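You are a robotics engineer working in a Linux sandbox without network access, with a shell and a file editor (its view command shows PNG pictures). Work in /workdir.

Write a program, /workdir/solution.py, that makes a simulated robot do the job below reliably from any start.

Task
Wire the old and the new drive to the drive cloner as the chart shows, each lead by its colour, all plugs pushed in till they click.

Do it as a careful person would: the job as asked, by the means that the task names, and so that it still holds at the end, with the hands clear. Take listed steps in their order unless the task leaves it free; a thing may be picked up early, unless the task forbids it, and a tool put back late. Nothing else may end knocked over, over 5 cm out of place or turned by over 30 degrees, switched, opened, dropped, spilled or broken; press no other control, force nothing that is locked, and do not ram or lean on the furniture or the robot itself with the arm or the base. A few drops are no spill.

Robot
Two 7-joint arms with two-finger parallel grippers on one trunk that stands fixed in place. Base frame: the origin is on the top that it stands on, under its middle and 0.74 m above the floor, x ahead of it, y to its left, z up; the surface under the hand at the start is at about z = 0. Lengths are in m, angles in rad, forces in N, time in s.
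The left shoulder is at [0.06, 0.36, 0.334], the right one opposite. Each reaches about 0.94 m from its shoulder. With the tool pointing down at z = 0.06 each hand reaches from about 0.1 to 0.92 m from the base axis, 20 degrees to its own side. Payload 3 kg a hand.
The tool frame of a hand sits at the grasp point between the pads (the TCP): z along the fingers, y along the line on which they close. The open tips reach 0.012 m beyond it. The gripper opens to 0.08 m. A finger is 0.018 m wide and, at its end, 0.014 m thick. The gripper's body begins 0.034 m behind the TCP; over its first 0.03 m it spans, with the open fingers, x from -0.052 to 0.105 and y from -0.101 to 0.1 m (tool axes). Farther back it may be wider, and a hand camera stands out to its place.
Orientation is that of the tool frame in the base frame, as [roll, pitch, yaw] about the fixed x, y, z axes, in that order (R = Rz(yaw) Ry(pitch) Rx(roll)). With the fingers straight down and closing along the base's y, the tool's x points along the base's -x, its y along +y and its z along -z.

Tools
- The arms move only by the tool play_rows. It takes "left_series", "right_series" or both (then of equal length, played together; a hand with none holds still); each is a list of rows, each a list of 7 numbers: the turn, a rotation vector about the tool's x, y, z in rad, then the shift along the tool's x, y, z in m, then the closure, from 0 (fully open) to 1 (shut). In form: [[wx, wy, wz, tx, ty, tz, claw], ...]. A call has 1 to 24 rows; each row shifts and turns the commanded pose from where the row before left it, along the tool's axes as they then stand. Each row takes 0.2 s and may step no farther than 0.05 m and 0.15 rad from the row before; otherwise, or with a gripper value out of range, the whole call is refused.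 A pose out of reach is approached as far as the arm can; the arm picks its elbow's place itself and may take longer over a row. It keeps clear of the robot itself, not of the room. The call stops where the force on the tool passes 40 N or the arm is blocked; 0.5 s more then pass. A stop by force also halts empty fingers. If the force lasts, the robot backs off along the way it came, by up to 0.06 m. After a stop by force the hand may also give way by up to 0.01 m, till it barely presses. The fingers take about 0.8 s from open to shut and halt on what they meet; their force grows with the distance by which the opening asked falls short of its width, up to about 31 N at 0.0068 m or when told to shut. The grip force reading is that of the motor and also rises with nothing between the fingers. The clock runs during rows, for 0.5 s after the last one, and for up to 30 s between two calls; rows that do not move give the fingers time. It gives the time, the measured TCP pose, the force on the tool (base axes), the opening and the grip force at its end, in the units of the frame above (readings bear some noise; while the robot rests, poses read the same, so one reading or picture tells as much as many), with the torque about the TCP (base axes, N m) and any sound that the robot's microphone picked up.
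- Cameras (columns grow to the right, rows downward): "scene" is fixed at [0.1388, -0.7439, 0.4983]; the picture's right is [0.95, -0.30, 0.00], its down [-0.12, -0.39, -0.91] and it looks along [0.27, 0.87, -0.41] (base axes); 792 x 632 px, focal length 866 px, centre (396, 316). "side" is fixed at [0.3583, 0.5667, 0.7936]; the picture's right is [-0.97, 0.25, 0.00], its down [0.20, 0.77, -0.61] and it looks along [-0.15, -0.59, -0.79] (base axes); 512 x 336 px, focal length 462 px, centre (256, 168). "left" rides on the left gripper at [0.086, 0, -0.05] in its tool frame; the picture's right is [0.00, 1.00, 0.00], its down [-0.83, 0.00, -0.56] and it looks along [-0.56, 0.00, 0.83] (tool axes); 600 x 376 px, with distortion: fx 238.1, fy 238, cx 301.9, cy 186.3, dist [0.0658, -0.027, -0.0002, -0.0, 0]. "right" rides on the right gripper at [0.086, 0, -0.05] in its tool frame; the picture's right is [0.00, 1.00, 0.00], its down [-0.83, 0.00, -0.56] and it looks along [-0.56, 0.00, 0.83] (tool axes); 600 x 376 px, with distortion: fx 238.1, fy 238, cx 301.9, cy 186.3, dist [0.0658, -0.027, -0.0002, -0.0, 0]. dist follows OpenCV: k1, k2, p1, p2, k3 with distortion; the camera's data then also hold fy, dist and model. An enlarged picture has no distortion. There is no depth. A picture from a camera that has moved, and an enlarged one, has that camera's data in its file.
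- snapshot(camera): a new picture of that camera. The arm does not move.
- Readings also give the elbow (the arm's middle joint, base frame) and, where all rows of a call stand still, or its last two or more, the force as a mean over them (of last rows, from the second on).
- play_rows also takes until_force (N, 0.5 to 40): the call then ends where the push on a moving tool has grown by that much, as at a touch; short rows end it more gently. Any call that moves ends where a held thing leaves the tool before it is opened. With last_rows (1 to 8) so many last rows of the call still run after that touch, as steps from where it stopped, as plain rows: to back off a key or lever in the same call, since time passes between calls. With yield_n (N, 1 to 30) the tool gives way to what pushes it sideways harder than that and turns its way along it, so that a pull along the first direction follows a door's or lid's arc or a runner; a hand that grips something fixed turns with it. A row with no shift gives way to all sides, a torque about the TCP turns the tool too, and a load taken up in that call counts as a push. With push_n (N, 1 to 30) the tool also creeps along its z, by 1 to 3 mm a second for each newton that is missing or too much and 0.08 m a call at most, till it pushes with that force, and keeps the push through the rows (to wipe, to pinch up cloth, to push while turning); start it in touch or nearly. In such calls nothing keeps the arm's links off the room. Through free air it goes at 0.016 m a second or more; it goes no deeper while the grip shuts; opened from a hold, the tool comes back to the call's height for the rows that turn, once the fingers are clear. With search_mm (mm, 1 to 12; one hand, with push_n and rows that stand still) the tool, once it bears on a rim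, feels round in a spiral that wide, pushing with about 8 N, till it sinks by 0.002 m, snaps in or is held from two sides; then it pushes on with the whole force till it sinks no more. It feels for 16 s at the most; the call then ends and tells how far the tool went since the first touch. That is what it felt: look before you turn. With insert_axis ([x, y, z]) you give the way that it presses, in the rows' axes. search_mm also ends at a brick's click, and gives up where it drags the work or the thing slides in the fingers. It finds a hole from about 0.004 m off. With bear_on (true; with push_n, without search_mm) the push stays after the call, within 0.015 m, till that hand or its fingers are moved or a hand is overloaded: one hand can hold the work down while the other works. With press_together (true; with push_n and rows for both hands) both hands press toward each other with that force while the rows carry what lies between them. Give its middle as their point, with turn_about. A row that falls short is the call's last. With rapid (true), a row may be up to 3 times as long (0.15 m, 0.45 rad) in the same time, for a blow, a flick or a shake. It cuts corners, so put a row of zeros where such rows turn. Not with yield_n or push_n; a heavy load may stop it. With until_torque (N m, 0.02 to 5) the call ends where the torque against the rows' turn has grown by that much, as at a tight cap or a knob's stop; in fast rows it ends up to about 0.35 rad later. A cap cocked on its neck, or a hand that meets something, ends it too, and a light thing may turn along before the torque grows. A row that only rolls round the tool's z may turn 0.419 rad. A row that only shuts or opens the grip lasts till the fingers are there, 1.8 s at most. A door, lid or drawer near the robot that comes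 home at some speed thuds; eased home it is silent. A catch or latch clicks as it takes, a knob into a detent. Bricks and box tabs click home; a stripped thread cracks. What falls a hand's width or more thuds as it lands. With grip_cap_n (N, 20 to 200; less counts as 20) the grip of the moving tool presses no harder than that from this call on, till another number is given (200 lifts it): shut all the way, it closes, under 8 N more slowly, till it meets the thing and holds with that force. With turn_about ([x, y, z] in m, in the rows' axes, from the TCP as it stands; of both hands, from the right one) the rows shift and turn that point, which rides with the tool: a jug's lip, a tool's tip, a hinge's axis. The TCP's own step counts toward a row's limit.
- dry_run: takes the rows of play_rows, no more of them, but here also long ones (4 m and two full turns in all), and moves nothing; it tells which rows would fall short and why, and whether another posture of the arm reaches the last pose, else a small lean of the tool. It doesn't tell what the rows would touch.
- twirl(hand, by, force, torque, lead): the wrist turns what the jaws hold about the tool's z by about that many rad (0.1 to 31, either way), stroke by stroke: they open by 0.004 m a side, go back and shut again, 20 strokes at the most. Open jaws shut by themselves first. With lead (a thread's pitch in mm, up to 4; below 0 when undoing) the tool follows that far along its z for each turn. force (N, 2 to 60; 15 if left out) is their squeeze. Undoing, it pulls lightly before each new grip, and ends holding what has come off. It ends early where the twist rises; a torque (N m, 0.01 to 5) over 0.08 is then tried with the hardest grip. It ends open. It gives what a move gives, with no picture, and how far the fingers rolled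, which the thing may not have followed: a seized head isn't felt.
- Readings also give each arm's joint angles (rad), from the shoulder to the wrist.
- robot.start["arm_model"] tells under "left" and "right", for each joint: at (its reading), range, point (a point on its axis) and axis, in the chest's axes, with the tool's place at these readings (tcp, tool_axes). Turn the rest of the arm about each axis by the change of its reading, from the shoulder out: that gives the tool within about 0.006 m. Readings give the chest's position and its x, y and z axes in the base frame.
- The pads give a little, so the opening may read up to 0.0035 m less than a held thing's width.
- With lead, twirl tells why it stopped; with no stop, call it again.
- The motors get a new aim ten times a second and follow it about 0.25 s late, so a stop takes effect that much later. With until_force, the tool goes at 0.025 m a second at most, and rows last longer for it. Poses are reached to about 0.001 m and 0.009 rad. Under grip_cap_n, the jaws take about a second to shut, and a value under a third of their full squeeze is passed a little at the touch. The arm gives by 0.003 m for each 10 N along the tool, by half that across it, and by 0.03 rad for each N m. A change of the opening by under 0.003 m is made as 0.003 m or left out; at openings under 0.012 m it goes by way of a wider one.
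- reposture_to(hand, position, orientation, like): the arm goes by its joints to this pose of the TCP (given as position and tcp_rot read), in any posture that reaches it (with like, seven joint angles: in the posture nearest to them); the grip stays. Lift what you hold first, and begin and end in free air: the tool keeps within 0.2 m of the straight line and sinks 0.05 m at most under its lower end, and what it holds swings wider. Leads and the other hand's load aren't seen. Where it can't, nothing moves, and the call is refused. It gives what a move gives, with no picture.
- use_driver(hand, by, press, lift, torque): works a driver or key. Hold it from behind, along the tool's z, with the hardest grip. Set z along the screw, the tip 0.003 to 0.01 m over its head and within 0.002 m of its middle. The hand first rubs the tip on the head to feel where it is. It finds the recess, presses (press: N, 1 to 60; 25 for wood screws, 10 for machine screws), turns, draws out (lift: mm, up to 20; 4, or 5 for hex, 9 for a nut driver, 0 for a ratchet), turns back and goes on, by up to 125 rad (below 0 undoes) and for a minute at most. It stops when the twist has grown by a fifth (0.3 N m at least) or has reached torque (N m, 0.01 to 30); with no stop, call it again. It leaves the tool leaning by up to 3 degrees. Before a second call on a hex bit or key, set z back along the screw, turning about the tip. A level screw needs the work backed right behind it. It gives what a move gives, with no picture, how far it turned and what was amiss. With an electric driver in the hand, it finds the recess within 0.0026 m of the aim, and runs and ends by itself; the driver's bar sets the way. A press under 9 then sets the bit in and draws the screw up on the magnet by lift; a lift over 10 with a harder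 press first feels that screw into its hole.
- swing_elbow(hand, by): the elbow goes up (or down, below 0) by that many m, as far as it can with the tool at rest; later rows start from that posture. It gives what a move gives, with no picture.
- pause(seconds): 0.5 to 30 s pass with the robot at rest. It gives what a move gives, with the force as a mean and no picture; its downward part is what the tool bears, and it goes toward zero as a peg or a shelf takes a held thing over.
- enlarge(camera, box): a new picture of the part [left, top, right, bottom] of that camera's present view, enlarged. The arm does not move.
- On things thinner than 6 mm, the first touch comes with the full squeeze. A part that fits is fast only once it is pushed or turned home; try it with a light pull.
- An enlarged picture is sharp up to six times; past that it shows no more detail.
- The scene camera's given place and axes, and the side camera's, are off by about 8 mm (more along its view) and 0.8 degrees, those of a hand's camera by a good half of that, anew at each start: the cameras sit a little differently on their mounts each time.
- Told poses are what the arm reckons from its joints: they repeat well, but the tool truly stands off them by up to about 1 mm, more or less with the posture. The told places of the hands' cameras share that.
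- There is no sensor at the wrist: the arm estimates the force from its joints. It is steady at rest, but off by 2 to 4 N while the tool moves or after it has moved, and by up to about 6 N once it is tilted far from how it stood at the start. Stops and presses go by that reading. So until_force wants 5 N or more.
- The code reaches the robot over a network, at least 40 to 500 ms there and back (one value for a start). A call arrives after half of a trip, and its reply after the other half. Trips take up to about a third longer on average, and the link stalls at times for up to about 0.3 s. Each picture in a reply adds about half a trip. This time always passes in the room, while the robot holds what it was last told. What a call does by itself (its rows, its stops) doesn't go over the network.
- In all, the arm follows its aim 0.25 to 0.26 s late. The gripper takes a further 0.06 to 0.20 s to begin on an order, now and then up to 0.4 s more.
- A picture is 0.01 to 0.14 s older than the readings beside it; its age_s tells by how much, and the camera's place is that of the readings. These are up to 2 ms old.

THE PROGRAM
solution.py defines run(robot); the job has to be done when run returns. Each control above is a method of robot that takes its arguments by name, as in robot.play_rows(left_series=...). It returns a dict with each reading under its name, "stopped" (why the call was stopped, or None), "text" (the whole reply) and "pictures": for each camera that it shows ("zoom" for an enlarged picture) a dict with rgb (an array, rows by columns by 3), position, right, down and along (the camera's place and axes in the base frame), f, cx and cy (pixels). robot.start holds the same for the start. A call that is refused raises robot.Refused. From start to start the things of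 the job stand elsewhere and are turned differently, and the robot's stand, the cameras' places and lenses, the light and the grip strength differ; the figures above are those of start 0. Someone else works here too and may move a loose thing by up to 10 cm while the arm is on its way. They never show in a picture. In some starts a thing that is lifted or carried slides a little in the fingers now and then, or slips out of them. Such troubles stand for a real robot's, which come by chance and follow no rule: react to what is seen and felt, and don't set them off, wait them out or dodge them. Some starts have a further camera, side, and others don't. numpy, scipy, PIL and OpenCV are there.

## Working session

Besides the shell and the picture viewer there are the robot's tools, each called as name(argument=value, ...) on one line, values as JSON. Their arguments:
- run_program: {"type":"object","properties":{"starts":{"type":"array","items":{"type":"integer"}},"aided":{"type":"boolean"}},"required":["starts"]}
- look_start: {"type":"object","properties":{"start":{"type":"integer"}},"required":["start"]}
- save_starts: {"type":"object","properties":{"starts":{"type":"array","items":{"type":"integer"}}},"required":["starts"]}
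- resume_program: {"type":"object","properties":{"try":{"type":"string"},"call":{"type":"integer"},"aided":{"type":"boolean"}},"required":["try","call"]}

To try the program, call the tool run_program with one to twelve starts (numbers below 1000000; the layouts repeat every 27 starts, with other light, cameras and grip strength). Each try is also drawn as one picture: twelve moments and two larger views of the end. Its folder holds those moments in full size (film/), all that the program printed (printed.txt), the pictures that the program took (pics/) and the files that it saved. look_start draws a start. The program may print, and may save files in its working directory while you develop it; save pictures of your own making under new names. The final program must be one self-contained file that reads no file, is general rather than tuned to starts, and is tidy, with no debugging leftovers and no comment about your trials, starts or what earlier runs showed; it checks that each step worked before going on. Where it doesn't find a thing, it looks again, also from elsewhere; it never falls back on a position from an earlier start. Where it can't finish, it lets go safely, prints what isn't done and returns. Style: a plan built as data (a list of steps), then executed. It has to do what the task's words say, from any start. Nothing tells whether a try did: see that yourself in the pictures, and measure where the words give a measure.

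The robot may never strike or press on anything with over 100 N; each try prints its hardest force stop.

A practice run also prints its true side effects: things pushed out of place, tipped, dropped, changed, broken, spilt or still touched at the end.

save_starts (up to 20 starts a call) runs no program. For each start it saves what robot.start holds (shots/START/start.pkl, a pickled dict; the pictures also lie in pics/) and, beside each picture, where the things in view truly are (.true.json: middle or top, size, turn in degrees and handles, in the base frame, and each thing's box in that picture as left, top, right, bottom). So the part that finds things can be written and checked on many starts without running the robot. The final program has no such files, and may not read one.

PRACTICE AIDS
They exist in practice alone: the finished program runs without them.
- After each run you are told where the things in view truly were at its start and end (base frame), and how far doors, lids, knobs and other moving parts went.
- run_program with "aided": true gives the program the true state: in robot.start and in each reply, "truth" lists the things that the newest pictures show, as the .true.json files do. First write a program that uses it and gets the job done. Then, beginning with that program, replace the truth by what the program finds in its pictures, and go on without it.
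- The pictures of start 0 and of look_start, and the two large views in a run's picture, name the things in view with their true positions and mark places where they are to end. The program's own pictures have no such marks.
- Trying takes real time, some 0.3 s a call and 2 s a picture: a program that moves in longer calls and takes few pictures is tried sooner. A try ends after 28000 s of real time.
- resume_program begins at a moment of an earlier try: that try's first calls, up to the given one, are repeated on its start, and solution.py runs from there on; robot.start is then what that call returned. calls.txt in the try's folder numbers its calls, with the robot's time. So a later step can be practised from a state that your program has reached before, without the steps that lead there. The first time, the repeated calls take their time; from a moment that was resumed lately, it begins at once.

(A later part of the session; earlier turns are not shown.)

```bash
cd /workdir && wc -l src/*.py dev/wrap.py solution.py && cat src/p5_job.py
```

```text
   365 src/p1_base.py
   183 src/p2_ports.py
   177 src/p3_leads.py
   150 src/p4_plan.py
   389 src/p5_job.py
    80 dev/wrap.py
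  1344 solution.py
  2688 total
# ---------------------------------------------------------------- the job

# Camera places for mapping the leads: toward the arm's own side, out from the devices, and the lean.
SURVEY_STATIONS = ((0.22, 0.0, -0.75), (0.08, 0.16, -0.32), (-0.06, 0.0, -0.75), (-0.2, 0.16, -0.32))


def seat_of(port, gap=0.0):
    """The pose of a plug that is home in the port, or that stands `gap` short of it."""
    return port.pose.shifted(-(PLUG_LENGTH / 2 + gap) * port.pose.axes[:, 0])


class Job:
    """What is known of the bench, and the actions that the steps are made of."""

    def __init__(self, robot):
        self.arms = [Arm(robot, side) for side in SHOULDERS]
        self.row = None
        self.wiring, self.kinds, self.order = [], {}, []
        self.clicked = set()
        self.scene = None
        self.hold = None

    # ---- hands

    def park(self, arm):
        arm.aim_fingers(FULL_OPENING)
        arm.glide(arm.pose.lifted_to(max(arm.pose.place[2], 0.36)))
        arm.travel(tool_pose([0.3, 0.66 * arm.outward, 0.42], 0.6 * arm.outward), within=0.02)

    def park_both(self, attempt=0):
        for arm in sorted(self.arms, key=lambda arm: arm is not self.arm):
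            self.park(arm)

    def use(self, arm):
        if arm is not self.arm:
            self.park(self.arm)
            self.arm = arm

    def easiest_arm(self, *poses):
        return min(self.arms, key=lambda arm: max(map(arm.strain, poses)) + 0.001 * (arm is not self.arm))

    def let_go(self):
        """Set down whatever the hand holds, and raise the hand."""
        arm = self.arm
        try:
            if self.hold is not None and arm.opening > 0.001:
                here = arm.pose
                level = tool_pose(here.place, here.facing)
                back = max(0.03 - device_gap(level.lifted_to(TIP), self.row), 0.0)
                arm.glide(here.shifted(-back * self.row.axes[:, 0]), stride=0.015)
                self.lower_to(arm.pose.lifted_to(TIP + 0.002))
        finally:
            self.hold = self.scene = None
            if arm.pose.place[2] < HOVER_Z - 0.01:
                arm.set_fingers(max(arm.opening + 0.008, 0.016) if arm.claw > 0.99 else arm.opening)
                arm.glide(arm.pose.lifted_to(HOVER_Z), stride=0.02)

    def lower_to(self, goal):
        """Go down gently, no farther than to a touch; tell by how much the hand stays above the goal."""
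        self.arm.glide(goal, stride=0.005, until_force=7)
        return self.arm.pose.place[2] - goal.place[2]

    # ---- looking

    def look_from(self, place, yaw, lean, points=None):
        self.arm.aim_fingers(FULL_OPENING)
        self.arm.travel(tool_pose_for_camera(place, yaw, lean), within=0.01)
        self.arm.set_fingers(FULL_OPENING)
        return self.arm.look(points)

    def find_devices(self, attempt):
        place = np.array([[0.24, 0.0, 0.38], [0.3, 0.1, 0.4], [0.3, -0.1, 0.4]])[attempt % 3]
        self.row = find_row(self.look_from(place, 0.0, -0.26))
        if self.row is None:
            raise Setback("the devices are not seen")

    def find_ports(self, attempt, arm):
        """Measure the ports with this arm's camera, which calibrates the camera as well."""
        self.use(arm)
        arm.calibration, views, pads = Calibration(), [], None
        for index, aside in enumerate(arm.outward * np.array([0.2, 0.12, 0.0, -0.12, -0.2]) * (1 - 0.1 * attempt)):
            depth, height = ((0.13, 0.18), (0.17, 0.21))[(index + attempt) % 2]
            part = self.row.to_base(box_corners([0.0, 0.15, 0.02]) + [0.0, aside, 0.035])
            views.append(self.look_from(self.row.to_base([-depth, aside, height]), self.row.yaw, 0.0, part))
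            if index == attempt:
                fingers = arm.look(arm.pose.to_base(box_corners([0.02, 0.058, 0.012])))
                pads = sight_pads(fingers, arm.pose, arm.opening)
        arm.ports, mount = adjust_ports(self.row, pads, views)
        arm.calibration = Calibration(mount, white_balance(pads))
        middle = np.mean([port.pose.place for port in arm.ports], axis=0)
        self.row = level_pose(at_height(middle, 0.0), arm.ports[0].pose.yaw)

    def read_wiring(self, attempt):
        """Read from the chart which colour goes to which port; each lead must join ports of one kind."""
        place = self.row.to_base([0.03 * attempt, 0.0, 0.38])
        whole = self.look_from(place, self.row.yaw, 0.0)
        pixels = np.concatenate(list(chart_lines(whole, self.row).values()))
        box = box_corners([45.0, 20.0, 0.0])[:, :2]
        close = self.arm.look(whole.camera.place + whole.rays((pixels[::5, None] + box).reshape(-1, 2)))
        wiring = read_chart(chart_lines(close, self.row))
        kinds = {(colour, port.kind) for colour, port in zip(wiring, self.arm.ports)}
        if len(wiring) != PORT_COUNT or len(kinds) != len(COLOURS):
            raise Setback("the chart is not made out")
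        self.wiring, self.kinds = wiring, dict(kinds)
        self.order = sorted(COLOURS, key=lambda colour: self.kinds[colour] != "data")

    def survey(self, attempt=0):
        """Map the leads, unless the map still holds; each further attempt looks from other places."""
        if self.scene is None:
            aside, depth, height = ((0.0, 0.0, 0.32), (0.05, 0.04, 0.3), (-0.03, 0.07, 0.34))[attempt % 3]
            stations = [(self.row.to_base([-d - depth, self.arm.outward * (u + aside), height]), lean + 2 * depth)
                        for u, d, lean in SURVEY_STATIONS]
            if self.arm.outward * self.row.to_local(self.arm.pose.place)[1] < 0:
                stations.reverse()
            self.scene = Scene([self.look_from(place, self.row.yaw, lean) for place, lean in stations], self.row, self.kinds)
        return self.scene

    def choose_order(self, attempt):
        self.order = lead_order(self.survey(attempt))

    def ports_of(self, colour):
        return [index for index, wanted in enumerate(self.wiring) if wanted == colour]

    def open_ports(self, colour):
        return [index for index in self.ports_of(colour) if index not in self.clicked]

    def loops_before(self, colour):
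        """The port pairs of the leads that hang, or will hang, before this lead's turn has come."""
        return [[self.arm.ports[index] for index in self.ports_of(other)] for other in COLOURS if other != colour
                and (self.order.index(other) < self.order.index(colour) or not self.open_ports(other))]

    def loose_plugs(self, scene, colour):
        """The lead's plugs that are not home; a port whose plug is seen to have left it is open again."""
        plugs = list(scene.plugs(colour))
        for index in self.clicked.intersection(self.ports_of(colour)):
            seat = seat_of(self.arm.ports[index])
            home = [plug for plug in plugs if np.linalg.norm(plug.pose.place - seat.place) < 0.008]
            if home:
                plugs = [plug for plug in plugs if plug is not home[0]]
            elif len(scene.plugs(colour)) == 2:
                self.clicked.discard(index)
        return sorted(plugs, key=lambda plug: -self.row.to_local(plug.pose.place)[1])

    # ---- handling

    def take(self, grip):
        """Check from close by that the plug still lies there, then go down and grip."""
        arm, self.scene = self.arm, None
        hover = Pose(at_height(grip.plug.pose.place, HOVER_Z), grip.tool.axes)
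        arm.aim_fingers(grip.opening)
        arm.travel(hover.shifted((grip.tool.place - hover.place) * [0.5, 0.5, 0.0]))
        spread = np.array([0.002, 0.002, 0.0005, 0.1, 0.1, 0.1])
        plug = fit_plug([arm.look(grip.plug.frame(0.01))], grip.plug, spread, (0.004, 0.002, 0.001, 0.0005))
        shift = (plug.pose.place - grip.plug.pose.place) * [1, 1, 0]
        if plug.match < 0.45 or np.linalg.norm(shift) > 0.006:
            raise Setback(f"the {plug.colour} plug is no longer where it was seen")
        tool = grip.tool.shifted(shift).turned(0.0 if grip.slack else wrapped(plug.pose.yaw - grip.plug.pose.yaw))
        if device_gap(tool, self.row) < 0.002:
            tool = grip.tool
        arm.move(tool.lifted_to(HOVER_Z), tool.lifted_to(max(GUARDED_Z, tool.place[2] + 0.015)), within=0.001, stride=0.02)
        if self.lower_to(tool.shifted(-0.001 * UP) if grip.slack else tool) > 0.0055:
            raise Setback(f"the fingers come down on something beside the {plug.colour} plug")
        arm.set_fingers(0.0)
        least, most = (0.0008, 0.0085) if grip.slack else 2 * plug.half[1] + np.array([-0.003, 0.001])
        if not least < arm.opening < most:
            raise Setback(f"the fingers close to {arm.opening:.4f} m on the {plug.colour} lead")
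        self.hold = arm.pose.inverse() @ plug.pose
        return plug

    def draw_out(self, scene, plugs):
        """Of these plugs, bring the one into the open for which that is easiest; tell whether one was moved."""
        choices = []
        for plug in plugs:
            around = Surroundings(scene, plug, self.row)
            anchor = next((seat_of(self.arm.ports[index], RELIEF[0] + PLUG_LENGTH / 2).place
                           for index in self.ports_of(plug.colour) if index in self.clicked), None)
            for grip in around.side_grips()[:1] + around.cord_grips():
                arm = self.easiest_arm(grip.tool, grip.tool.shifted(-0.08 * self.row.axes[:, 0]))
                if arm.strain(grip.tool) < 0.02 and grip.cost < min((choice[0] for choice in choices), default=np.inf):
                    cost, goal = around.open_place(grip, arm, anchor, self.loops_before(plug.colour))
                    choices += [(grip.cost + cost, grip, arm, goal)] if goal else []
        if not choices:
            return False
        _, grip, arm, goal = min(choices, key=lambda choice: choice[0])
        self.use(arm)
        self.take(grip)
        height = max(arm.pose.place[2], TIP + (0.012 if grip.slack else 0.014))
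        arm.move(arm.pose.lifted_to(height), goal.lifted_to(height), stride=0.015)
        self.lower_to(goal)
        self.hold = None
        self.let_go()
        return True

    def clear_loops(self, attempt):
        """Move loose plugs away from where the cord of an earlier lead is going to hang."""
        for _ in range(PORT_COUNT - 2 * attempt):
            scene = self.survey(attempt)
            coming = [colour for colour in self.order if len(self.open_ports(colour)) == 2]
            in_the_way = [plug for rank, colour in enumerate(coming) for plug in scene.plugs(colour)
                          if any(overhang(plug.pose.place, [self.arm.ports[index] for index in self.ports_of(earlier)]) > 0.003
                                 for earlier in coming[:rank])]
            if not self.draw_out(scene, in_the_way):
                return

    def measure_hold(self, plug, port):
        """Measure how the plug sits between the fingers, and where the port shows beside it."""
        arm = self.arm
        expected = plug.at(arm.pose @ self.hold)
        view = arm.look(np.concatenate([expected.frame(0.003), port.pose.to_base(box_corners([0.0, 0.014, 0.007]))]))
        spread = np.array([0.004, 0.0007, 0.003, 0.02, 0.2, 0.02])
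        for ahead, pitch in product((0.0, -0.005, 0.005), (0.0, -0.3, 0.3)):
            start = expected.at(expected.pose.nudged(np.array([ahead, 0, 0, 0, pitch, 0])))
            held = fit_plug([view], start, spread, (0.003, 0.002, 0.001, 0.0005))
            if held.match > 0.7:
                break
        else:
            raise Setback(f"the {plug.colour} plug is not made out between the fingers")
        self.hold = arm.pose.inverse() @ held.pose
        for _, seen in find_rims(view, port.pose, (0.018, -0.01, 0.01)):
            eye, spot = port.pose.to_local([view.camera.place, seen.pose.place])
            on_face = spot - (spot - eye) * spot[0] / (spot[0] - eye[0])
            if seen.kind == port.kind and np.linalg.norm(on_face) < 0.003:
                return Port(port.kind, port.pose.shifted(port.pose.axes @ on_face))
        return port

    def offering(self, port, gap):
        """The tool pose that holds the plug square to the port, `gap` short of home."""
        seat = seat_of(port, gap)
        tool = tool_pose(np.zeros(3), port.pose.yaw, max(-(tool_pose(np.zeros(3), 0.0) @ self.hold).pitch, -0.03))
        return tool.shifted(seat.place - (tool @ self.hold).place)

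    def push_home(self, port):
        """Push straight in, feeling for the opening; tell whether the plug clicked."""
        arm = self.arm
        arm.heard.clear()
        inward = port.pose.axes[:, 0]
        arm.play([np.zeros(6)] * 5, push_n=28, search_mm=4, insert_axis=list(map(float, inward @ arm.pose.axes)))
        short = -seat_of(port).to_local((arm.pose @ self.hold).place)[0]
        if not any("snap" in sound for sound in arm.heard) and short < 0.005:
            arm.glide(arm.pose.shifted(0.012 * inward), stride=0.002, until_force=12)
        return any("snap" in sound for sound in arm.heard)

    def plug_in(self, grip, index):
        """Carry a plug to its port, push it in till it clicks, let go, and see that it sits."""
        arm, port = self.arm, self.arm.ports[index]
        plug = self.take(grip)
        self.hold = centred(self.hold)
        standoff = TONGUE_LENGTH + 0.011
        start = arm.pose
        if self.row.to_local(plug.pose.place)[0] > -PLUG_LENGTH:
            start = start.shifted(-standoff * self.row.axes[:, 0])
        arm.move(start, start.lifted_to(CARRY_Z), self.offering(port, standoff + 0.025).lifted_to(CARRY_Z), stride=0.025)
        for _ in range(3):
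            arm.move(self.offering(port, standoff), within=0.001, stride=0.015)
            seen = self.measure_hold(plug, port)
            home = self.offering(seen, 0.0)
            if not -0.012 < self.hold.place[0] < 0.0005 or abs(home.pitch) > 0.45 or device_gap(home, self.row) < 0:
                raise Setback(f"the {plug.colour} plug has slid too far between the fingers")
            arm.move(self.offering(seen, TONGUE_LENGTH + 0.003), within=0.0007, stride=0.01)
            if self.push_home(seen):
                break
            arm.glide(arm.pose.shifted(-0.015 * port.pose.axes[:, 0]), stride=0.005)
        else:
            raise Setback(f"the {plug.colour} plug does not click into port {index + 1}")
        self.hold = None
        self.let_go()
        self.clicked.add(index)
        self.check_seat(index)

    def check_seat(self, index):
        """From just above a port, make sure that its plug sits flush."""
        port = self.arm.ports[index]
        home = Plug(self.wiring[index], port.kind, seat_of(port))
        spread = np.array([0.004, 0.001, 0.0001, 0.03, 0.05, 0.05])
        plug = fit_plug([self.arm.look(home.frame(0.008))], home, spread, (0.004, 0.002, 0.001, 0.0005))
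        if plug.match < 0.45 or np.any(np.abs(home.pose.to_local(plug.pose.place)) > [0.0025, 0.004, 0.004]):
            self.clicked.discard(index)
            raise Setback(f"the {home.colour} plug does not sit in port {index + 1}")

    def connect_end(self, attempt, colour, remaining):
        """Plug in one end of a lead, so that `remaining` ends are left; first make its plugs easy to grip."""
        for draws in range(4):
            if len(self.open_ports(colour)) <= remaining:
                return
            scene = self.survey(attempt)
            plugs = self.loose_plugs(scene, colour)
            if not plugs or len(plugs) < len(self.open_ports(colour)) and attempt < 2:
                raise Setback(f"a {colour} plug is not seen")
            choices, awkward = [], []
            for plug, index in zip(plugs, self.open_ports(colour)):
                seat = seat_of(self.arm.ports[index])
                tug = sum(np.linalg.norm(other.pose.place - seat.place) for other in plugs if other is not plug)
                grips = [(grip.cost + 5 * tug, grip, self.easiest_arm(grip.tool, side_grip_pose(plug.at(seat))), index)
                         for grip in Surroundings(scene, plug, self.row).side_grips()]
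                grips = [choice for choice in grips if choice[2].strain(choice[1].tool) < 0.02][:1]
                choices += grips
                if not grips or grips[0][1].clash > 1.0 + draws + attempt:
                    awkward.append(plug)
            if awkward and (draws < 2 or len(awkward) == len(plugs)) and self.draw_out(scene, awkward):
                continue
            if not choices:
                raise Setback(f"there is no room to grip the {colour} lead")
            _, grip, arm, index = min(choices, key=lambda choice: choice[0])
            self.use(arm)
            self.plug_in(grip, index)
        if len(self.open_ports(colour)) > remaining:
            raise Setback(f"the {colour} plug is still hard to get at")

    def check_all(self, attempt):
        """Look at each port once more."""
        for index in sorted(self.clicked):
            port = self.arm.ports[index]
            tool = side_grip_pose(Plug(self.wiring[index], port.kind, seat_of(port))).lifted_to(HOVER_Z)
            self.arm.move(tool) if self.arm.pose.place[2] < TRAVEL_Z else self.arm.travel(tool)
            try:
                self.check_seat(index)
            except Setback as setback:
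                print(f"Check: {setback}.")


def centred(hold):
    """A plug's pose in the tool once the fingers have squared it between them."""
    level = tool_pose(np.zeros(3), 0.0)
    plug = level @ hold
    return level.inverse() @ Pose(plug.place * [1, 0, 1], turn([0.0, -plug.pitch, 0.0]))


# ---------------------------------------------------------------- the plan

@dataclass
class Step:
    aim: str
    action: object
    arguments: tuple = ()
    attempts: int = 3


def preparation(job):
    return [Step("move the hands out of the view", job.park_both),
            Step("find the devices", job.find_devices),
            *(Step(f"find the ports with the {arm.side} camera", job.find_ports, (arm,), 4) for arm in job.arms),
            Step("read the chart", job.read_wiring)]


def tidying(job):
    return [Step("make room in front of the ports", job.clear_loops),
            Step("see which lead lies on top", job.choose_order)]


def wiring_plan(job):
    steps = []
    for colour in job.order:
        if job.open_ports(colour):
            steps += [Step(f"make room for the {colour} lead", job.clear_loops),
                      Step(f"plug in one end of the {colour} lead", job.connect_end, (colour, 1), 5),
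                      Step(f"plug in the other end of the {colour} lead", job.connect_end, (colour, 0), 5)]
    return [*steps, Step("check all plugs", job.check_all)]


def execute(job, plan, stop_on_failure):
    """Run the steps in turn, each till it works or its attempts are used up; tell whether all worked."""
    all_worked = True
    for step in plan:
        for attempt in range(step.attempts):
            try:
                step.action(attempt, *step.arguments)
                break
            except (Setback, job.arm.robot.Refused) as setback:
                print(f"Trying to {step.aim}: {setback}.")
                job.let_go()
        else:
            all_worked = False
            if stop_on_failure:
                break
    return all_worked


def run(robot):
    job = Job(robot)
    if execute(job, preparation(job), stop_on_failure=True):
        for _ in range(3):
            execute(job, tidying(job), stop_on_failure=False)
            execute(job, wiring_plan(job), stop_on_failure=False)
            if len(job.clicked) == PORT_COUNT:
                break
    execute(job, [Step("clear the hands", job.park_both)], stop_on_failure=False)
    missing = [f"port {index + 1}" for index in range(PORT_COUNT) if index not in job.clicked]
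    print(f"Not done: no plug sits in {', '.join(missing)} (from the left)." if missing else "All plugs are in.")
```

```bash
cd /workdir && ls && ls src dev runs && wc -l src/*.py solution.py && cat dev/build.sh && cat src/p1_base.py
```

```text
dev
pics
runs
shots
solution.py
src
start0
dev:
build.sh
cal0.npy
cal7.pkl
collect1.py
common.py
fing.py
lib0.py
m1.png
m2.png
m3.py
meas.py
mont.py
seq.py
t1.py
t2.py
t3.py
t4.py
t5.py
t6.py
t7.py
t8.py
t9.py
truths.py
wrap.py
x1.py

runs:
003_start0
004_start0
005_start0
006_start0
007_start0
007_start13
007_start15
007_start17
007_start20
007_start23
007_start7
007_start8
008_start0
008_start13
009_start0
010_start0
011_start0

src:
p1_base.py
p2_ports.py
p3_leads.py
p4_plan.py
p5_job.py
   365 src/p1_base.py
   183 src/p2_ports.py
   177 src/p3_leads.py
   150 src/p4_plan.py
   389 src/p5_job.py
  1344 solution.py
  2608 total
#!/bin/bash
cd /workdir
if [ "$1" = clean ]; then cat src/p*.py > solution.py; else cat src/p*.py dev/wrap.py $1 > solution.py; fi
python -c "import ast;ast.parse(open('solution.py').read())" && wc -l solution.py
"""Wire the old and the new drive to the drive cloner as the chart shows.

The hand cameras find the ports, read the chart and map the leads in 3-D. A plug that the
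fingers can't get at is first drawn into the open by its cord. Each plug is then gripped by its
sides, measured in the hand against its port, and pushed in till it clicks.
"""
from dataclasses import dataclass, field
from itertools import permutations, product

import cv2
import numpy as np
from scipy import ndimage
from scipy.optimize import least_squares
from scipy.spatial import cKDTree
from scipy.spatial.transform import Rotation

COLOURS = ("red", "yellow", "green", "blue")
UP = np.array([0.0, 0.0, 1.0])

# The robot (m).
SHOULDERS = {"left": np.array([0.06, 0.36, 0.334]), "right": np.array([0.06, -0.36, 0.334])}
FINGERS_DOWN = np.diag([-1.0, 1.0, -1.0])
CAMERA_PLACE = np.array([0.0867, 0.0, -0.05])
CAMERA_AXES = np.array([[0.0, 1.0, 0.0], [-0.827, 0.0, -0.562], [-0.562, 0.0, 0.827]])
FULL_OPENING = 0.08
TIP = 0.0125
FINGER_HALF_WIDTH = 0.009
FINGER_THICKNESS = 0.0145
HAND_UNDERSIDE = np.array([[x, y, -0.034] for x in (-0.052, 0.105) for y in (-0.101, 0.101)])
TRAVEL_Z, HOVER_Z, CARRY_Z, GUARDED_Z = 0.16, 0.095, 0.064, 0.048
NEAREST_X = 0.2

# The parts (m). A plug's frame sits in its body: x points to the tongue, y across, z up.
PLUG_LENGTH, PLUG_HEIGHT, PLUG_ROUNDING = 0.026, 0.010, 0.0012
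PLUG_WIDTHS = {"data": 0.017, "power": 0.025}
TONGUE_LENGTH = 0.008
RELIEF = np.array([0.007, 0.007, 0.006])
CORD_RADIUS, CORD_LENGTH = 0.002, 0.28
RIM_WIDTHS, RIM_HEIGHT = {"data": 0.013, "power": 0.02104}, 0.00587
PORT_COUNT, DEVICE_HEIGHT = 8, 0.077


class Setback(Exception):
    """A step did not work out; looking again and another try may mend it."""


# ---------------------------------------------------------------- geometry

def unit(v):
    return v / np.linalg.norm(v, axis=-1, keepdims=True)


def turn(rotvec):
    return Rotation.from_rotvec(rotvec).as_matrix()


def heading(yaw):
    return np.array([np.cos(yaw), np.sin(yaw), 0.0])


def yaw_of(direction):
    return np.arctan2(direction[1], direction[0])


def wrapped(angle, period=2 * np.pi):
    return (angle + period / 2) % period - period / 2


def at_height(point, z):
    return np.array([point[0], point[1], z])


@dataclass
class Pose:
    place: np.ndarray
    axes: np.ndarray

    def to_base(self, points):
        return np.asarray(points) @ self.axes.T + self.place

    def to_local(self, points):
        return (np.asarray(points) - self.place) @ self.axes

    def __matmul__(self, other):
        return Pose(self.to_base(other.place), self.axes @ other.axes)

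    def inverse(self):
        return Pose(-self.place @ self.axes, self.axes.T)

    def shifted(self, shift):
        return Pose(self.place + shift, self.axes)

    def lifted_to(self, z):
        return Pose(at_height(self.place, z), self.axes)

    def turned(self, yaw):
        return Pose(self.place, turn(yaw * UP) @ self.axes)

    def nudged(self, change):
        """This pose after a shift and a turn (six numbers) in its own axes."""
        return self @ Pose(change[:3], turn(change[3:6]))

    def turn_to(self, other):
        return Rotation.from_matrix(self.axes.T @ other.axes).as_rotvec()

    @property
    def yaw(self):
        return yaw_of(self.axes[:, 0])

    @property
    def facing(self):
        """For a tool: the heading in which its camera looks."""
        return yaw_of(-self.axes[:, 0])

    @property
    def pitch(self):
        return np.arcsin(self.axes[2, 0])


def level_pose(place, yaw):
    return Pose(np.asarray(place, float), turn(yaw * UP))


def tool_pose(place, yaw, lean=0.0):
    """Fingers down, closing across the heading `yaw`, their tips swung forward by `lean`."""
    return Pose(np.asarray(place, float), turn(yaw * UP) @ turn([0.0, -lean, 0.0]) @ FINGERS_DOWN)


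def tool_pose_for_camera(place, yaw, lean):
    pose = tool_pose(place, yaw, lean)
    return pose.shifted(-pose.axes @ CAMERA_PLACE)


def box_corners(half):
    return np.array(list(product((-1, 1), repeat=3))) * half


# ---------------------------------------------------------------- pictures

def sample(image, pixels):
    """Bilinear values of a one-channel image at (column, row) places; 0 outside it."""
    return ndimage.map_coordinates(image, [pixels[..., 1], pixels[..., 0]], order=1, cval=0.0)


def largest_patch(mask):
    labels, _ = ndimage.label(mask)
    return mask & (labels == np.bincount(labels[mask], minlength=1).argmax())


@dataclass
class Calibration:
    """How a camera truly sits on its hand (a shift and a turn), and its white balance."""
    mount: np.ndarray = field(default_factory=lambda: np.zeros(6))
    gains: np.ndarray = field(default_factory=lambda: np.ones(3))


class View:
    """An undistorted picture, corrected by its camera's calibration."""

    def __init__(self, picture, calibration):
        self.rgb = (np.asarray(picture["rgb"]) * calibration.gains).astype(np.float32)
        self.focal = picture["f"]
        self.centre = np.array([picture["cx"], picture["cy"]]) - 0.5
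        axes = np.array([picture["right"], picture["down"], picture["along"]], float).T
        self.told = Pose(np.array(picture["position"], float), Rotation.from_matrix(axes).as_matrix())
        self.camera = self.told.nudged(calibration.mount)
        self._tints = {}

    def project(self, points, mount=None):
        local = (self.camera if mount is None else self.told.nudged(mount)).to_local(points)
        return self.centre + self.focal * local[..., :2] / np.maximum(local[..., 2:], 1e-3)

    def rays(self, pixels):
        slopes = (np.asarray(pixels, float) - self.centre) / self.focal
        return np.concatenate([slopes, np.ones_like(slopes[..., :1])], axis=-1) @ self.camera.axes.T

    def shows(self, pixels, margin=2):
        height, width = self.rgb.shape[:2]
        return np.all((pixels >= margin) & (pixels < np.array([width, height]) - 1 - margin), axis=-1)

    def above_fingers(self, pixels):
        return pixels[..., 1] < self.centre[1] + 0.26 * self.focal

    def pixels_per_metre(self, point):
        return self.focal / self.camera.to_local(point)[2]

    def grey(self, blur=0.7):
        return cv2.GaussianBlur(self.rgb.mean(axis=2), (0, 0), blur)

    def tint(self, colour):
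        """How purely each pixel has a lead's colour: about 1 on that lead, about 0 elsewhere."""
        if colour not in self._tints:
            smooth = cv2.GaussianBlur(self.rgb, (0, 0), 0.6)
            red, green, blue = np.moveaxis(smooth / (smooth.max(axis=2, keepdims=True) + 25), 2, 0)
            excess, neutral, pure = {
                "red": (red - green - np.abs(green - blue), 0.05, 0.5),
                "yellow": (np.minimum(red, green) - blue - np.maximum(green - red, 0), 0.05, 0.52),
                "green": (green - np.maximum(red, blue), 0.04, 0.34),
                "blue": (blue - np.maximum(red, green), 0.08, 0.42),
            }[colour]
            self._tints[colour] = np.clip((excess - neutral) / (pure - neutral), 0, 1)
        return self._tints[colour]

    def other_tints(self, colour=None):
        return np.max([self.tint(other) for other in COLOURS if other != colour], axis=0)


def strongest(response, offsets):
    """Per row of `response`: the offset of its peak, between samples, and the peak's height."""
    rows = np.arange(len(response))
    best = np.clip(response.argmax(axis=1), 1, len(offsets) - 2)
    before, peak, after = (response[rows, best + k] for k in (-1, 0, 1))
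    fraction = np.clip(0.5 * (before - after) / np.minimum(before - 2 * peak + after, -1e-6), -1, 1)
    return offsets[best] + fraction * (offsets[1] - offsets[0]), peak


def search_across(image, pixels, normals, reach, taps):
    """Slide a filter, given as (offset, weight) taps, along each normal to its best match."""
    offsets = np.arange(-reach, reach + 0.25, 0.5)
    response = sum(weight * sample(image, pixels[:, None] + (offsets + tap)[:, None] * normals[:, None])
                   for tap, weight in taps)
    offset, strength = strongest(response, offsets)
    return pixels + offset[:, None] * normals, strength


def normals_in(view, points, along, outward):
    """Unit normals in the picture of 3-D edges, pointing to their `outward` side."""
    pixels = view.project(points)
    normals = unit(view.project(points + 1e-3 * along) - pixels)[:, ::-1] * [1, -1]
    side = np.sum((view.project(points + 1e-3 * outward) - pixels) * normals, axis=1)
    return pixels, normals * np.where(side < 0, -1, 1)[:, None]


@dataclass
class Sighting:
    """Points of a model, and where in a view the edges through them were found."""
    view: View
    points: np.ndarray
    found: np.ndarray
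    normals: np.ndarray

    def misses(self, points, mount=None):
        return np.sum((self.view.project(points, mount) - self.found) * self.normals, axis=1)


def solve(misses, start, spread, prior=0.0):
    """Robust least squares for parameters that lie within about `spread` of `prior`."""
    def residuals(x):
        miss = misses(x * spread)
        return np.concatenate([miss / (1 + miss ** 2 / 4) ** 0.25, x - prior / spread])
    return least_squares(residuals, start / spread, method="lm", max_nfev=40 * len(start)).x * spread


# ---------------------------------------------------------------- arms

class Arm:
    """One arm with its gripper and its camera."""

    def __init__(self, robot, side):
        self.robot, self.side = robot, side
        self.outward = np.sign(SHOULDERS[side][1])
        self.readings = robot.start
        self.lens = robot.start["pictures"][side]
        self.claw = 0.0
        self.calibration = Calibration()
        self.ports = []
        self.heard = []

    @property
    def pose(self):
        angles = self.readings[self.side + "_tcp_rot"]
        return Pose(np.array(self.readings[self.side + "_position"], float),
                    Rotation.from_euler("xyz", angles).as_matrix())

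    @property
    def opening(self):
        return self.readings[self.side + "_width"]

    def wrist(self, pose):
        """From the shoulder to the wrist, with the tool at a pose."""
        return pose.to_base([0.0, 0.0, -0.21]) - SHOULDERS[self.side]

    def strain(self, pose):
        """About how far (m) a pose lies outside the range in which this arm moves with ease."""
        wrist = self.wrist(pose)
        distance, twist = np.linalg.norm(wrist), self.outward * (pose.facing - yaw_of(wrist))
        return max(0.31 - distance, distance - 0.76, 0.1 * (twist - 1.9), 0.0)

    def play(self, steps, **options):
        """Play turn-and-shift steps with the present closure; tell why they stopped, if they did."""
        rows = [[*map(float, step), self.claw] for step in steps]
        for first in range(0, len(rows), 24):
            self.readings = self.robot.play_rows(**{self.side + "_series": rows[first:first + 24]}, **options)
            self.heard.append(str(self.readings.get("heard")))
            if self.readings["stopped"]:
                break
        return self.readings["stopped"]

    def glide(self, *waypoints, stride=0.045, **options):
        """Go in straight lines through the waypoints; tell why the arm stopped, if it did."""
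        steps, here = [], self.pose
        for goal in waypoints:
            rotation, shift = here.turn_to(goal), goal.place - here.place
            count = int(max(np.linalg.norm(shift) / stride, np.linalg.norm(rotation) / min(0.14, 6 * stride))) + 1
            if steps:
                steps.append(np.zeros(6))
            steps += [np.r_[rotation, shift @ here.axes @ turn(rotation * k / count)] / count for k in range(count)]
            here = goal
        return self.play(steps, **options)

    def move(self, *waypoints, within=0.004, stride=0.045):
        """Glide through free air, and make sure of the arrival."""
        goal = waypoints[-1]
        for route in (waypoints, [goal], [goal]):
            stopped = self.glide(*route, stride=stride)
            if stopped:
                raise Setback(f"the {self.side} arm {stopped}")
            miss = np.linalg.norm(self.pose.place - goal.place)
            if miss < within and np.linalg.norm(self.pose.turn_to(goal)) < 0.02:
                return
        if miss > max(within, 0.003) or np.linalg.norm(self.pose.turn_to(goal)) > 0.04:
            raise Setback(f"the {self.side} arm does not reach {goal.place.round(3)}")

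    def travel(self, goal, within=0.004):
        """Go to a pose by way of a height that clears all things, and arrive with the elbow up."""
        if self.pose.place[2] < TRAVEL_Z - 0.01:
            self.glide(self.pose.lifted_to(TRAVEL_Z))
        above = goal.lifted_to(max(goal.place[2], TRAVEL_Z))
        bearing = yaw_of(self.wrist(above))
        like = [-self.outward * bearing, 0.2, 0.0, 2.2, 0.0, 0.8, self.outward * (above.facing - bearing)]
        try:
            self.readings = self.robot.reposture_to(
                hand=self.side, position=above.place.tolist(), like=list(map(float, like)),
                orientation=Rotation.from_matrix(above.axes).as_euler("xyz").tolist())
        except self.robot.Refused:
            self.move(above, within=0.02)
        if np.linalg.norm(self.pose.place - goal.place) > within:
            self.move(goal, within=within)

    def aim_fingers(self, opening):
        """Ask for an opening, which the fingers take up during the next rows."""
        self.claw = float(np.clip(1 - opening / FULL_OPENING, 0, 1))

    def set_fingers(self, opening):
        self.aim_fingers(opening)
        self.play([np.zeros(6)])

    def look(self, points=None):
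        """A picture of the camera's whole field, or enlarged to frame the given points."""
        size = np.array(self.lens["rgb"].shape[1::-1], float)
        middle, half = size / 2, size / 2
        if points is not None:
            camera = (self.pose @ Pose(CAMERA_PLACE, CAMERA_AXES.T)).nudged(self.calibration.mount)
            local = camera.to_local(points)
            slopes = np.clip(local[:, :2] / np.maximum(local[:, 2:], 1e-3), -1.3, 1.3)
            radius2 = np.minimum(np.sum(slopes ** 2, axis=1, keepdims=True), 1.8)
            k1, k2 = self.lens.get("dist", (0, 0))[:2]
            pixels = self.lens["f"] * slopes * (1 + k1 * radius2 + k2 * radius2 ** 2)
            pixels += [self.lens["cx"], self.lens["cy"]]
            half = size / 2 * np.clip(np.max(np.ptp(pixels, axis=0) / size), 1 / 6, 1)
            middle = np.clip((pixels.min(axis=0) + pixels.max(axis=0)) / 2, half, size - half)
        box = [int(round(edge)) for edge in (*(middle - half), *(middle + half))]
        return View(self.robot.enlarge(camera=self.side, box=box)["pictures"]["zoom"], self.calibration)
```

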